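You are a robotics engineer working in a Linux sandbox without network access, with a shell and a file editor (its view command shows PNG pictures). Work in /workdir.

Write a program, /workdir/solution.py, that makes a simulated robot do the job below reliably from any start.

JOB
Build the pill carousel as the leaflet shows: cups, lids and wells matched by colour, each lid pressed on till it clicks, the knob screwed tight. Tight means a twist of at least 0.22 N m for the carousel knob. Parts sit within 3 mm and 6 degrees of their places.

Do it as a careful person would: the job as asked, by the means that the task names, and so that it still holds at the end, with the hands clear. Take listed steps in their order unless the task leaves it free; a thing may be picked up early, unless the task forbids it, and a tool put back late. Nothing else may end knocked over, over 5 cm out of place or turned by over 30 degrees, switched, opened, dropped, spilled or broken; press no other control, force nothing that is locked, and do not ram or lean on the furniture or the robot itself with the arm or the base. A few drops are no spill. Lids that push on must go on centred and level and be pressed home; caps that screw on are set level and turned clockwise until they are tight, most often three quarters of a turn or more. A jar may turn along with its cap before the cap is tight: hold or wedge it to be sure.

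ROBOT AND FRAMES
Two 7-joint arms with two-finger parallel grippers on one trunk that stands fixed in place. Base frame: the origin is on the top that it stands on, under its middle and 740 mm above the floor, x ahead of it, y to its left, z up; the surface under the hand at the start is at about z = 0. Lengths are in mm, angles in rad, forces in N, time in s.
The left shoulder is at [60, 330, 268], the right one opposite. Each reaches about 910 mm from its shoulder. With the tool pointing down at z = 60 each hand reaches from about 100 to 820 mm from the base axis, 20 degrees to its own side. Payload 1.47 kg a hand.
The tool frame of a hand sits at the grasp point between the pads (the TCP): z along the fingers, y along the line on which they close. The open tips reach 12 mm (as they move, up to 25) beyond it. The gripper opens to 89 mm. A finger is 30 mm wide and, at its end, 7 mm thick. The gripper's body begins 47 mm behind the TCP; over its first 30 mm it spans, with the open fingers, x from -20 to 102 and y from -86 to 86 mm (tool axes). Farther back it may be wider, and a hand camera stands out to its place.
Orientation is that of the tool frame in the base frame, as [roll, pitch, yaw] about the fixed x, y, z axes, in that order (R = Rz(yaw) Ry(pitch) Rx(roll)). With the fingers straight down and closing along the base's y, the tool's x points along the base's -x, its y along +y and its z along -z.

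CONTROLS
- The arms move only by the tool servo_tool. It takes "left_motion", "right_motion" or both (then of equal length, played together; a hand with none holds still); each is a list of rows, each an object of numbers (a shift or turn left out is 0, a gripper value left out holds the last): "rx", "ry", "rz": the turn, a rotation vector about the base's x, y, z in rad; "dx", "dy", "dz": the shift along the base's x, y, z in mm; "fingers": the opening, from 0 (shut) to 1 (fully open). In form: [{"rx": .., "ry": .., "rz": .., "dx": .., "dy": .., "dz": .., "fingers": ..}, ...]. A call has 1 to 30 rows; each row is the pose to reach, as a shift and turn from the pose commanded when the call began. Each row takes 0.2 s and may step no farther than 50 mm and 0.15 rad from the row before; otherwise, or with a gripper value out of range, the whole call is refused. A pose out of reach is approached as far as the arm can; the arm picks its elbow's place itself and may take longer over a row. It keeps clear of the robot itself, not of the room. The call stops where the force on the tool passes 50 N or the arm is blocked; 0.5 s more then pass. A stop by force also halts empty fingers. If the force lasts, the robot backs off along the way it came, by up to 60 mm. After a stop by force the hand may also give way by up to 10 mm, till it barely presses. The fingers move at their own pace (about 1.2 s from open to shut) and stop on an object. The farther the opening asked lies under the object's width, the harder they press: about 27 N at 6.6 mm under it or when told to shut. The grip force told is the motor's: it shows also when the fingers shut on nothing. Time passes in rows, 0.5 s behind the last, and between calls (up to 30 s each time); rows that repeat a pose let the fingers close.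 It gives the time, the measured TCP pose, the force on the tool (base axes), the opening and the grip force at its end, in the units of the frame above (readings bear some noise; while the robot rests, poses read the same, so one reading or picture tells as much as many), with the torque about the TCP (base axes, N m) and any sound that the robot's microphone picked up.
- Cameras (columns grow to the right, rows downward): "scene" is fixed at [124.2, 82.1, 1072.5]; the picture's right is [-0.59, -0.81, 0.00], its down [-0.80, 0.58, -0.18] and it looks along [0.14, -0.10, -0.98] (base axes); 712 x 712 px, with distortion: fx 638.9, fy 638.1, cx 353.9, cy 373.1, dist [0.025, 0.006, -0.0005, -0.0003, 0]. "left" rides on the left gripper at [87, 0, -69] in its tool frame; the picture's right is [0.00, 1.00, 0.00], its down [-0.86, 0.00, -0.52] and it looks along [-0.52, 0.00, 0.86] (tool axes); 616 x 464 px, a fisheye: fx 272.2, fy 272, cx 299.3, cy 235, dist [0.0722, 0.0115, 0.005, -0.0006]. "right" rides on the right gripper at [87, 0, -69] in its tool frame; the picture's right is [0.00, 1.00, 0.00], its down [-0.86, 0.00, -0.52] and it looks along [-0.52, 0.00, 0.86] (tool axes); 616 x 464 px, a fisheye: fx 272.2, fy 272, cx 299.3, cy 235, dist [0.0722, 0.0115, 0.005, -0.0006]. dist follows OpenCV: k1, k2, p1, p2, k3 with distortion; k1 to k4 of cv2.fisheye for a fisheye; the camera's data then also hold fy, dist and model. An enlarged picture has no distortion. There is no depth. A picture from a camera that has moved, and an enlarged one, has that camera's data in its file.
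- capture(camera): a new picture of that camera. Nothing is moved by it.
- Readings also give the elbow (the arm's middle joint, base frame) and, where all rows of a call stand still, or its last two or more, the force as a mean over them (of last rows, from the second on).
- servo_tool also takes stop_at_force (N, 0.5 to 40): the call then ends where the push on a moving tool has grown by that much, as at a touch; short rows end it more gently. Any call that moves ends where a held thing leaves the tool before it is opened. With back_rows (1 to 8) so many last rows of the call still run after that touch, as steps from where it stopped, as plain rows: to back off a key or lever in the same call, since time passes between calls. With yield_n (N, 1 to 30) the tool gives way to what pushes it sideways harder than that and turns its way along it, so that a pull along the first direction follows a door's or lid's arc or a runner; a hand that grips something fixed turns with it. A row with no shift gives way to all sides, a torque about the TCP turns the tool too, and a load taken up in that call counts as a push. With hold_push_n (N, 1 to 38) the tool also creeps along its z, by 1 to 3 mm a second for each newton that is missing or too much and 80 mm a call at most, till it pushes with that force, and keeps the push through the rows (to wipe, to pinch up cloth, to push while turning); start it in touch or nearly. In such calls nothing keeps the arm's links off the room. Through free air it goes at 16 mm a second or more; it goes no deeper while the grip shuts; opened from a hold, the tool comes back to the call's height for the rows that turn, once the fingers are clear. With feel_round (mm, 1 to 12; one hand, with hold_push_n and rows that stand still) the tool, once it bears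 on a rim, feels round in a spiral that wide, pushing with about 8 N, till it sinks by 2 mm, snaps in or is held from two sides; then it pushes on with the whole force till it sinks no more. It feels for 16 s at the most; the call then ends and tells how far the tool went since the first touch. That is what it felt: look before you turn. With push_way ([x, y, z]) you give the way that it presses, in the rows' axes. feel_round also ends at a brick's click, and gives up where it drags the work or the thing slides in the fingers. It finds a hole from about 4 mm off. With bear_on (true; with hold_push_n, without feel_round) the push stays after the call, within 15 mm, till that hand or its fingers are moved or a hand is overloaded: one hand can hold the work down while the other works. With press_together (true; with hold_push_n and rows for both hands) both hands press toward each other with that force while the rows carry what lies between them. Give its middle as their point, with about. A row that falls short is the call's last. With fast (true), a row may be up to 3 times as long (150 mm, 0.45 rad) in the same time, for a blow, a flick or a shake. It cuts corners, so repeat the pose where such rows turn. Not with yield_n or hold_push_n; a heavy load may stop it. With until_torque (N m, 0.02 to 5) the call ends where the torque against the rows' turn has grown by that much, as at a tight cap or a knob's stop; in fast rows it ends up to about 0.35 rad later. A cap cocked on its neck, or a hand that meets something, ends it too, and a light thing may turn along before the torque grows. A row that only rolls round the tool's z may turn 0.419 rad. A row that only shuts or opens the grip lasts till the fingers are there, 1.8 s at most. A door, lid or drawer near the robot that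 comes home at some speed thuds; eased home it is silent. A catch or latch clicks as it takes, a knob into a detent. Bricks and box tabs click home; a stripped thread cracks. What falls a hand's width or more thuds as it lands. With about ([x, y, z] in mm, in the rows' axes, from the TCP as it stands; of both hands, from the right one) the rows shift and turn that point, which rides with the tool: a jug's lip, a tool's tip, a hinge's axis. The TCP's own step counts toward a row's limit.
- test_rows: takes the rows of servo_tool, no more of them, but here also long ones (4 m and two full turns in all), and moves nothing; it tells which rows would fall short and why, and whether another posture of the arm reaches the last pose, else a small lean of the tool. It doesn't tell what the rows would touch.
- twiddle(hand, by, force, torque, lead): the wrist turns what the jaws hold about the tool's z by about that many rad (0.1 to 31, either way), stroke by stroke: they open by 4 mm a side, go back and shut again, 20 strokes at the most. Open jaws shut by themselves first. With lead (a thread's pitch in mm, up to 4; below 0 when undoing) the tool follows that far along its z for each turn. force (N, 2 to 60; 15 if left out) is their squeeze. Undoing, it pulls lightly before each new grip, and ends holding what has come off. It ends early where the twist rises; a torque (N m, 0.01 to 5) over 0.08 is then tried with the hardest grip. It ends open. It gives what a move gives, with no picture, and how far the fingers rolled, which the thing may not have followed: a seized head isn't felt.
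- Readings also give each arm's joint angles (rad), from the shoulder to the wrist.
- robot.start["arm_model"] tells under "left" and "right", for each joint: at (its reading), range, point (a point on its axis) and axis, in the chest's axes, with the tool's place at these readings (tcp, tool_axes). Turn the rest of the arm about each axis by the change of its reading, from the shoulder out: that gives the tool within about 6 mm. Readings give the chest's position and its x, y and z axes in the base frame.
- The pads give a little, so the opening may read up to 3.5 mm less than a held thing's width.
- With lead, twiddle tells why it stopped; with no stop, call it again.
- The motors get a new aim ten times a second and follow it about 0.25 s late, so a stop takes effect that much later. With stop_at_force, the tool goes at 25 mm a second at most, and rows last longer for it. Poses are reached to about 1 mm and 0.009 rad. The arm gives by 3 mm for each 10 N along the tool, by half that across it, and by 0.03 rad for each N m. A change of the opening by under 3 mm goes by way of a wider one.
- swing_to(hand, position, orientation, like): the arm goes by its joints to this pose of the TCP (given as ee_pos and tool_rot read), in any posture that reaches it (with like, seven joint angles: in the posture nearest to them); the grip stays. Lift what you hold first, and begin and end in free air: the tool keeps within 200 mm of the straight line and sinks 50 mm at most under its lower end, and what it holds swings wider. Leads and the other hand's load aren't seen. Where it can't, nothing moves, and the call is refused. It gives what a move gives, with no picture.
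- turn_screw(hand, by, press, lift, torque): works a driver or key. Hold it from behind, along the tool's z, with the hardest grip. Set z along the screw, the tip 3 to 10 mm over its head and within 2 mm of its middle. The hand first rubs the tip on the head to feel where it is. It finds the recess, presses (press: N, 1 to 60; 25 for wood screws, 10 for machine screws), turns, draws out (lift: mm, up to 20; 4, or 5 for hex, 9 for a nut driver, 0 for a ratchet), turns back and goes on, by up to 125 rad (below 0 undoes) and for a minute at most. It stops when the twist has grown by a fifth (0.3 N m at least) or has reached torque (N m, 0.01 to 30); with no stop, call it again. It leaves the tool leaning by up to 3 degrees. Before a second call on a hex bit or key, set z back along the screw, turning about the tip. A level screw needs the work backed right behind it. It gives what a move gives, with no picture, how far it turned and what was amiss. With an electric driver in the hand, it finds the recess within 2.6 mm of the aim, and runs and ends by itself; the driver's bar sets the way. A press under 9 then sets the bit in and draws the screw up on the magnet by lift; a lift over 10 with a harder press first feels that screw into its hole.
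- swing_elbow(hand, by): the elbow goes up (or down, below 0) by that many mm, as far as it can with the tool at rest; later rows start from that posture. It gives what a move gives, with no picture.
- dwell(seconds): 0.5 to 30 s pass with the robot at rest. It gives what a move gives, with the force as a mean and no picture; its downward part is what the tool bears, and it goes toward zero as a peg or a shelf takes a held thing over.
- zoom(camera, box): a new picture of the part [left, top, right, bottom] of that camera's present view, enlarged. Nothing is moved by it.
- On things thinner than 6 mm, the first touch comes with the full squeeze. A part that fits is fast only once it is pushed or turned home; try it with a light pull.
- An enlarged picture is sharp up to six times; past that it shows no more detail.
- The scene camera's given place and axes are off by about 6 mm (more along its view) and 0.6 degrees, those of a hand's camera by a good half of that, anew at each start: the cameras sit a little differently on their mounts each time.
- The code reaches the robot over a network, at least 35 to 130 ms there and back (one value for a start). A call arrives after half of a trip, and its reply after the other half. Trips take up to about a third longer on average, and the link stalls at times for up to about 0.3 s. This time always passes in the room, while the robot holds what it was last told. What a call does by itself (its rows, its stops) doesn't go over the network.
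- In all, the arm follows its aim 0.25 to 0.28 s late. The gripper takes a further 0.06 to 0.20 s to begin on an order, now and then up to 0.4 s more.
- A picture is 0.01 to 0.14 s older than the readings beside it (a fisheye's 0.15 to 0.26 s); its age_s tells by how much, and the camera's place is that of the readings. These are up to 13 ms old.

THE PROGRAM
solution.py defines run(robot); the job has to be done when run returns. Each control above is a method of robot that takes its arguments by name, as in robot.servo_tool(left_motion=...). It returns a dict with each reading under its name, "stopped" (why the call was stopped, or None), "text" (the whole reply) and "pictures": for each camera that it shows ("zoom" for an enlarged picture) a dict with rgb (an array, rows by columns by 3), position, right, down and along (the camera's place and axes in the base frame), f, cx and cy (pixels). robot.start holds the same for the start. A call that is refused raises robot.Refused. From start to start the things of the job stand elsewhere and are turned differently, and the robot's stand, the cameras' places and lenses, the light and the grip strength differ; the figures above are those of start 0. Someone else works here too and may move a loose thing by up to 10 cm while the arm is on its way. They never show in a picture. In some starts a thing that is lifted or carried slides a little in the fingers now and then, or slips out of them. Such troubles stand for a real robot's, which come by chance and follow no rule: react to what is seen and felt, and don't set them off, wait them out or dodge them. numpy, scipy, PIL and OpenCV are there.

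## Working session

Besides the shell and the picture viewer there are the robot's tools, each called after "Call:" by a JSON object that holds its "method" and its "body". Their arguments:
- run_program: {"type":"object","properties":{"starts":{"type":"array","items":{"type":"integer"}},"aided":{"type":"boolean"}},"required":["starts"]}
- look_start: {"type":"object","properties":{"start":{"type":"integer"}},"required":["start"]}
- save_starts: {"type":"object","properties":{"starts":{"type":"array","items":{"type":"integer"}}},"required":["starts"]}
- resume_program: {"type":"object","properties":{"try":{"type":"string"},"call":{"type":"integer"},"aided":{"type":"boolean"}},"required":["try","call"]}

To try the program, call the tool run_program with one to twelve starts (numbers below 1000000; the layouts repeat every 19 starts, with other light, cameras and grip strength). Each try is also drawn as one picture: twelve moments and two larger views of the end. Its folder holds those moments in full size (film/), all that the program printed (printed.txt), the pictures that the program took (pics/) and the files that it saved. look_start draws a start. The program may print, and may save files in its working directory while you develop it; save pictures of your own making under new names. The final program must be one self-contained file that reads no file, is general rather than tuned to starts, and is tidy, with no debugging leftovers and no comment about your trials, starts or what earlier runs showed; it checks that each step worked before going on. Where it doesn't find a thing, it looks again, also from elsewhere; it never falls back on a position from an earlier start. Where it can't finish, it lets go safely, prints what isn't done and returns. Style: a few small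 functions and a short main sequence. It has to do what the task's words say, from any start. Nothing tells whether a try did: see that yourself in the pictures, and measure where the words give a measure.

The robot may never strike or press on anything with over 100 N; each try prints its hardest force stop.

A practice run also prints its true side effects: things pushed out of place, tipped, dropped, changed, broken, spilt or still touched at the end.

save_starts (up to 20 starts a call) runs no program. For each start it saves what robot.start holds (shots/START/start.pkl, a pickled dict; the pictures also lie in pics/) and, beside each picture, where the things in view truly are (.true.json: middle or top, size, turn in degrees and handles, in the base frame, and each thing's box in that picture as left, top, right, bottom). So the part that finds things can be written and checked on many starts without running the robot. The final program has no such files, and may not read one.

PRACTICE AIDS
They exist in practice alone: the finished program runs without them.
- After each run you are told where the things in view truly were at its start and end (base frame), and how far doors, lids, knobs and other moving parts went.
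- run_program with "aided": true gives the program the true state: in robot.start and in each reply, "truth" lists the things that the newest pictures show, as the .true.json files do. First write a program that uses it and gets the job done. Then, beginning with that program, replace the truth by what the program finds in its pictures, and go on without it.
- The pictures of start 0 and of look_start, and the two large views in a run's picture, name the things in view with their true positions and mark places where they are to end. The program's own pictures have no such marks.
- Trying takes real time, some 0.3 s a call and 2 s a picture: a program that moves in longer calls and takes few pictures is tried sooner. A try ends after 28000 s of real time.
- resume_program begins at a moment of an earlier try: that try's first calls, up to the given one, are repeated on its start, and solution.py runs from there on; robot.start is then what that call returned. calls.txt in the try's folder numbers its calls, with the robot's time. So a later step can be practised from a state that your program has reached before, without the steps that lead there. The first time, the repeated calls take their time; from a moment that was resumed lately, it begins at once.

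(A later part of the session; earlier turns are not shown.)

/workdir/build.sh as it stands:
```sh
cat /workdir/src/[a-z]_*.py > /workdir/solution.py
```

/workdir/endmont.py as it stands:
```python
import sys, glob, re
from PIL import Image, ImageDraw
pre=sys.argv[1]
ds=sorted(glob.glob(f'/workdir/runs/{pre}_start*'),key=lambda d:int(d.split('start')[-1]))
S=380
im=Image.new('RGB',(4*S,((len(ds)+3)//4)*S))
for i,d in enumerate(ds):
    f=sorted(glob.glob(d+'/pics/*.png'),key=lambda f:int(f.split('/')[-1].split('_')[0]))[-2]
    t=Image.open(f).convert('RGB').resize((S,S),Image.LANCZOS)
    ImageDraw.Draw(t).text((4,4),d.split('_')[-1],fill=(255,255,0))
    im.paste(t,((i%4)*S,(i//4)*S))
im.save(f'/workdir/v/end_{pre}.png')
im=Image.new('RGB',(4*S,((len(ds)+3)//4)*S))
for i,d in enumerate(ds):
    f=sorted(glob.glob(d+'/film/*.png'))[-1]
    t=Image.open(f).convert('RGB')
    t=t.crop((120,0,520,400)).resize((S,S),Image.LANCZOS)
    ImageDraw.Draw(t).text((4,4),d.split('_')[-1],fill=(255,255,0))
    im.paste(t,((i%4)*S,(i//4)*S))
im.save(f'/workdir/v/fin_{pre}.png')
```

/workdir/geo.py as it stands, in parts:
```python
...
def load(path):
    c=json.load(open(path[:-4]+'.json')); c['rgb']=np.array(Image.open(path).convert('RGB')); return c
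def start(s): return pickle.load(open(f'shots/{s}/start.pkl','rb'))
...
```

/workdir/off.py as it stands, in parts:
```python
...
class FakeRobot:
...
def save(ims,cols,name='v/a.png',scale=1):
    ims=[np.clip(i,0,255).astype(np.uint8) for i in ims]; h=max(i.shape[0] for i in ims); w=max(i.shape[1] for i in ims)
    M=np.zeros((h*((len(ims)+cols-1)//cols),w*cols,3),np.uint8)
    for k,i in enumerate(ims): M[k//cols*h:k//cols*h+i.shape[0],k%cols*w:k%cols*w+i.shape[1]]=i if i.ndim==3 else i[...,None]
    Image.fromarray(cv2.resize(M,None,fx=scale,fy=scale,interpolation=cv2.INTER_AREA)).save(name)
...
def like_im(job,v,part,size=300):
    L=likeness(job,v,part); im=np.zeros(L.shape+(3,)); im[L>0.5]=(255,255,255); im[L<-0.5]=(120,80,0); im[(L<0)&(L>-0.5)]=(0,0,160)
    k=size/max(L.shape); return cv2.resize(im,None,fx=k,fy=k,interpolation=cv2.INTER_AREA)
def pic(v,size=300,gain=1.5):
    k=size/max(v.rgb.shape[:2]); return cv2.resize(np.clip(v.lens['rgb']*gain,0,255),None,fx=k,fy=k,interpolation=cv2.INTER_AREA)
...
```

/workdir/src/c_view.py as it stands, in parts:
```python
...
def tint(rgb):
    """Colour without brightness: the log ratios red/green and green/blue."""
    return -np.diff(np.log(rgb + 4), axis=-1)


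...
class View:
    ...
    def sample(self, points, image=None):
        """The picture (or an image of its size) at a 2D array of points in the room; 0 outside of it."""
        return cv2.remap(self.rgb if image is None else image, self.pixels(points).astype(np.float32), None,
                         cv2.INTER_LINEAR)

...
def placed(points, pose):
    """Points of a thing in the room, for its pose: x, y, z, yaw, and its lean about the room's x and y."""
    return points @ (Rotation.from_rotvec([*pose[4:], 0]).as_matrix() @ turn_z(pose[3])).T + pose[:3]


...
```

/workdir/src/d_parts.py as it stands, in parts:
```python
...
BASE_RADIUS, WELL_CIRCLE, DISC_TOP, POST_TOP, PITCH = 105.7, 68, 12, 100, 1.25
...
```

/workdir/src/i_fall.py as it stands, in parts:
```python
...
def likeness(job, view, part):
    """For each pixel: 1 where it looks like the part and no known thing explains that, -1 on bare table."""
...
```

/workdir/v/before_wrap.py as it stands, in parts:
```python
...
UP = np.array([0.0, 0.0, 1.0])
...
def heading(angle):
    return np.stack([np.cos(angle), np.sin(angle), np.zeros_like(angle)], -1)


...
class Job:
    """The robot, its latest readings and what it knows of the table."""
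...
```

```bash
cd /workdir; python endmont.py 049; ls v/end_* v/fin_*; for d in runs/049_start*; do echo $d $(grep -c twiddle $d/calls.txt); done; grep -n "" runs/049_start136/calls.txt | sed -n '500,720p' | cut -c1-110 | awk '{printf "%s | ", $0} END {print ""}' | cut -c1-9000
```

```text
v/end_044.png
v/end_049.png
v/fin_044.png
v/fin_049.png
runs/049_start119 4
runs/049_start120 4
runs/049_start122 4
runs/049_start124 4
runs/049_start125 4
runs/049_start126 4
runs/049_start128 4
runs/049_start132 4
runs/049_start136 0
runs/049_start149 4
runs/049_start150 4
runs/049_start178 4
500:500 1028.0 s dwell | 501:501 1028.1 s capture | 502:502 1030.7 s swing_to | 503:503 1031.8 s dwell | 504:504 1032.0 s capture | 505:505 1034.0 s swing_to | 506:506 1035.1 s dwell | 507:507 1035.2 s capture | 508:508 1039.0 s swing_to | 509:509 1040.1 s dwell | 510:510 1040.2 s capture | 511:511 1047.4 s swing_to | 512:512 1048.5 s dwell | 513:513 1048.6 s zoom | 514:514 1052.9 s swing_to | 515:515 1056.7 s swing_to | 516:516 1057.8 s dwell | 517:517 1057.9 s zoom | 518:518 1059.7 s swing_to | 519:519 1065.5 s swing_to | 520:520 1066.6 s dwell | 521:521 1066.7 s zoom | 522:522 1093.6 s swing_to | 523:523 1096.4 s swing_to | 524:524 1097.5 s dwell | 525:525 1097.6 s capture | 526:526 1100.3 s swing_to | 527:527 1101.4 s dwell | 528:528 1101.5 s capture | 529:529 1103.5 s swing_to | 530:530 1104.5 s dwell | 531:531 1104.7 s capture | 532:532 1108.4 s swing_to | 533:533 1109.5 s dwell | 534:534 1109.6 s capture | 535:535 1142.9 s swing_to | 536:536 1144.0 s dwell | 537:537 1144.1 s zoom | 538:538 1147.5 s swing_to | 539:539 1148.6 s dwell | 540:540 1148.7 s capture | 541:541 1150.9 s swing_to | 542:542 1152.0 s dwell | 543:543 1152.1 s capture | 544:544 1157.4 s swing_to | 545:545 1158.5 s dwell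 | 546:546 1158.6 s capture | 547:547 1161.6 s swing_to | 548:548 1162.7 s dwell | 549:549 1162.8 s capture | 550:550 1166.2 s swing_to | 551:551 1167.3 s dwell | 552:552 1167.4 s capture | 553:553 1176.6 s swing_to | 554:554 1177.8 s dwell | 555:555 1177.9 s zoom | 556:556 1180.1 s swing_to | 557:557 1186.0 s swing_to | 558:558 1187.1 s dwell | 559:559 1187.2 s zoom | 560:560 1193.0 s swing_to | 561:561 1197.3 s swing_to | 562:562 1198.4 s dwell | 563:563 1198.5 s capture | 564:564 1202.0 s swing_to | 565:565 1203.1 s dwell | 566:566 1203.2 s capture | 567:567 1205.7 s swing_to | 568:568 1206.8 s dwell | 569:569 1207.0 s capture | 570:570 1212.9 s swing_to | 571:571 1214.0 s dwell | 572:572 1214.1 s capture | 573:573 1216.7 s swing_to | 574:574 1217.8 s dwell | 575:575 1217.9 s capture | 576:576 1220.5 s swing_to | 577:577 1221.7 s dwell | 578:578 1221.8 s capture | 579:579 1253.9 s swing_to | 580:580 1255.1 s dwell | 581:581 1255.2 s zoom | 582:582 1255.4 s capture | 583:583 1258.7 s swing_to | 584:584 1259.8 s dwell | 585:585 1259.9 s zoom | 586:586 1292.3 s swing_to | 587:587 1294.6 s swing_to | 588:588 1295.7 s dwell | 589:589 1295.8 s zoom | 590:590 1299.5 s swing_to | 591:591 1323.8 s swing_to | 592:592 1324.9 s dwell | 593:593 1325.0 s zoom | 594:594 1326.8 s swing_to | 595:595 1330.4 s swing_to | 596:596 1331.7 s swing_to | 597:597 1332.8 s dwell | 598:598 1332.9 s zoom | 599:599 1358.3 s swing_to | 600:600 1361.5 s swing_to | 601:601 1364.3 s swing_to | 602:602 1365.4 s dwell | 603:603 1365.5 s capture | 604:604 1368.1 s swing_to | 605:605 1369.2 s dwell | 606:606 1369.3 s capture | 607:607 1371.3 s swing_to | 608:608 1372.4 s dwell | 609:609 1372.5 s capture | 610:610 1376.3 s swing_to | 611:611 1377.4 s dwell | 612:612 1377.5 s capture | 613:613 1384.2 s swing_to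 | 614:614 1385.3 s dwell | 615:615 1385.4 s zoom | 616:616 1387.5 s swing_to | 617:617 1393.2 s swing_to | 618:618 1394.3 s dwell | 619:619 1394.5 s zoom | 620:620 1398.2 s swing_to | 621:621 1400.9 s swing_to | 622:622 1402.1 s dwell | 623:623 1402.2 s zoom | 624:624 1405.1 s swing_to | 625:625 1410.2 s swing_to | 626:626 1411.3 s dwell | 627:627 1411.5 s zoom | 628:628 1417.1 s swing_to | 629:629 1419.9 s swing_to | 630:630 1421.0 s dwell | 631:631 1421.1 s capture | 632:632 1424.5 s swing_to | 633:633 1425.6 s dwell | 634:634 1425.7 s capture | 635:635 1427.9 s swing_to | 636:636 1429.0 s dwell | 637:637 1429.1 s capture | 638:638 1432.8 s swing_to | 639:639 1433.9 s dwell | 640:640 1434.1 s capture | 641:641 1462.9 s swing_to | 642:642 1464.3 s swing_to | 643:643 1465.4 s dwell | 644:644 1465.5 s zoom | 645:645 1489.7 s swing_to | 646:646 1492.9 s swing_to | 647:647 1496.0 s swing_to | 648:648 1497.1 s dwell | 649:649 1497.2 s capture | 650:650 1500.4 s swing_to | 651:651 1501.5 s dwell | 652:652 1501.6 s capture | 653:653 1504.4 s swing_to | 654:654 1505.5 s dwell | 655:655 1505.8 s capture | 656:656 1510.5 s swing_to | 657:657 1511.6 s dwell | 658:658 1511.7 s capture | 659:659 1514.2 s swing_to | 660:660 1515.3 s dwell | 661:661 1515.5 s capture | 662:662 1522.2 s swing_to | 663:663 1523.3 s dwell | 664:664 1523.4 s capture | 665:665 1530.7 s swing_to | 666:666 1531.8 s dwell | 667:667 1531.9 s zoom | 668:668 1533.7 s swing_to | 669:669 1538.6 s swing_to | 670:670 1539.8 s dwell | 671:671 1539.8 s zoom | 672:672 1543.0 s swing_to | 673:673 1544.1 s dwell | 674:674 1544.2 s zoom | 675:675 1546.3 s swing_to | 676:676 1551.4 s swing_to | 677:677 1552.5 s dwell | 678:678 1552.6 s zoom | 679:679 1586.0 s swing_to | 680:680 1590.2 s swing_to | 681:681 1591.3 s dwell |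 682:682 1591.4 s capture | 683:683 1598.7 s swing_to | 684:684 1599.8 s dwell | 685:685 1599.9 s capture | 686:686 1605.4 s swing_to | 687:687 1606.5 s dwell | 688:688 1606.6 s capture | 689:689 1608.3 s swing_to | 690:690 1609.4 s dwell | 691:691 1609.5 s capture | 692:692 1611.4 s swing_to | 693:693 1612.5 s dwell | 694:694 1612.6 s capture | 695:695 1614.5 s swing_to | 696:696 1615.6 s dwell | 697:697 1615.7 s capture | 698:698 1625.0 s swing_to | 699:699 1626.1 s dwell | 700:700 1626.2 s zoom | 701:701 1630.1 s swing_to | 702:702 1632.8 s swing_to | 703:703 1634.0 s dwell | 704:704 1634.1 s capture | 705:705 1636.7 s swing_to | 706:706 1637.8 s dwell | 707:707 1637.9 s capture | 708:708 1639.9 s swing_to | 709:709 1641.0 s dwell | 710:710 1641.1 s capture | 711:711 1644.8 s swing_to | 712:712 1646.0 s dwell | 713:713 1646.1 s capture | 714:714 1648.6 s swing_to | 715:715 1649.7 s dwell | 716:716 1649.8 s capture | 717:717 1652.3 s swing_to | 718:718 1653.4 s dwell | 719:719 1653.5 s capture | 720:720 1655.7 s swing_to | 
```

View /workdir/runs/049_start136/film.png

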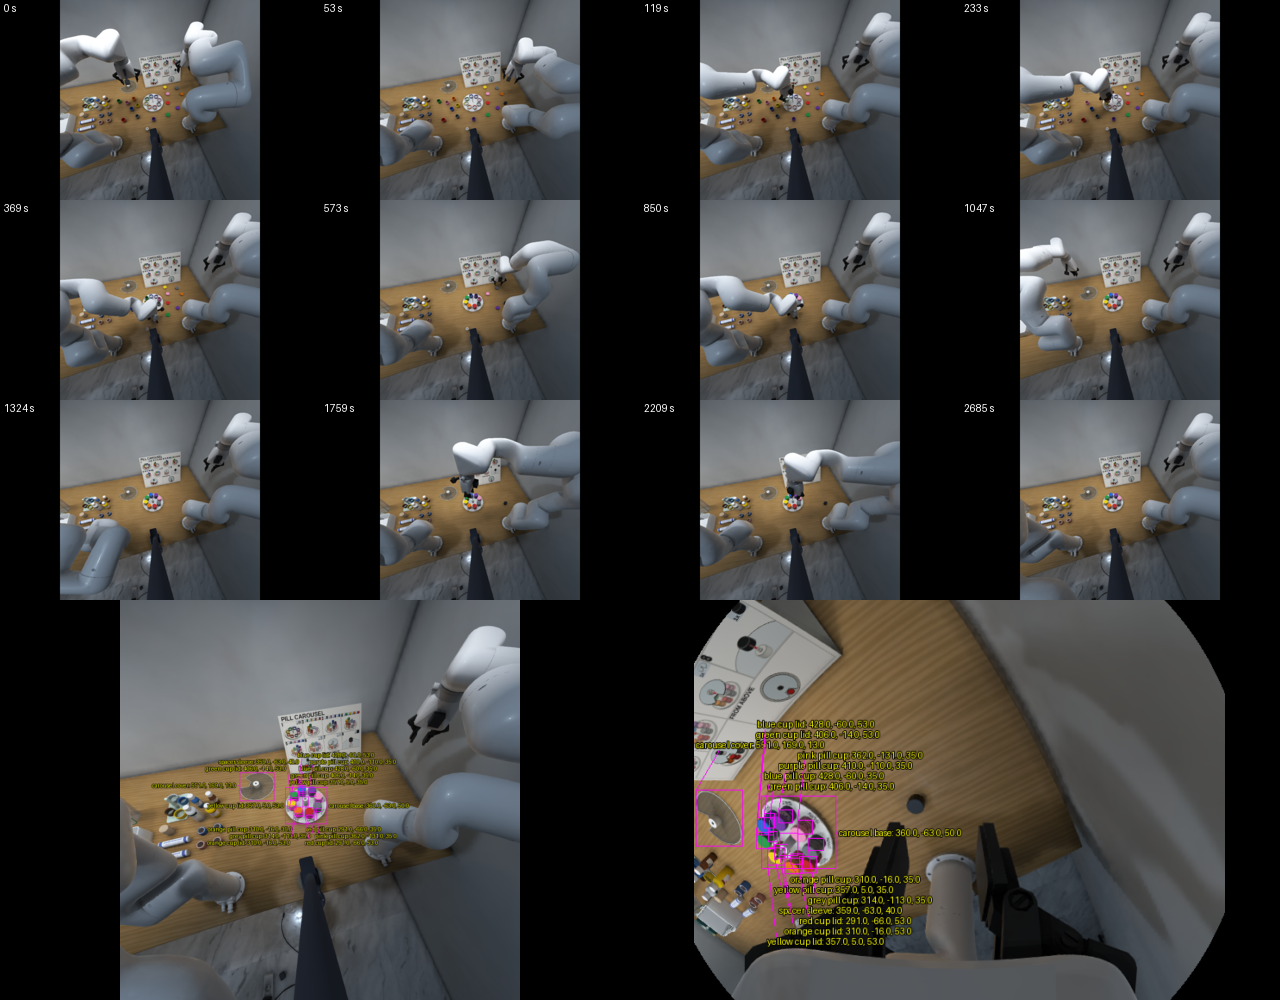

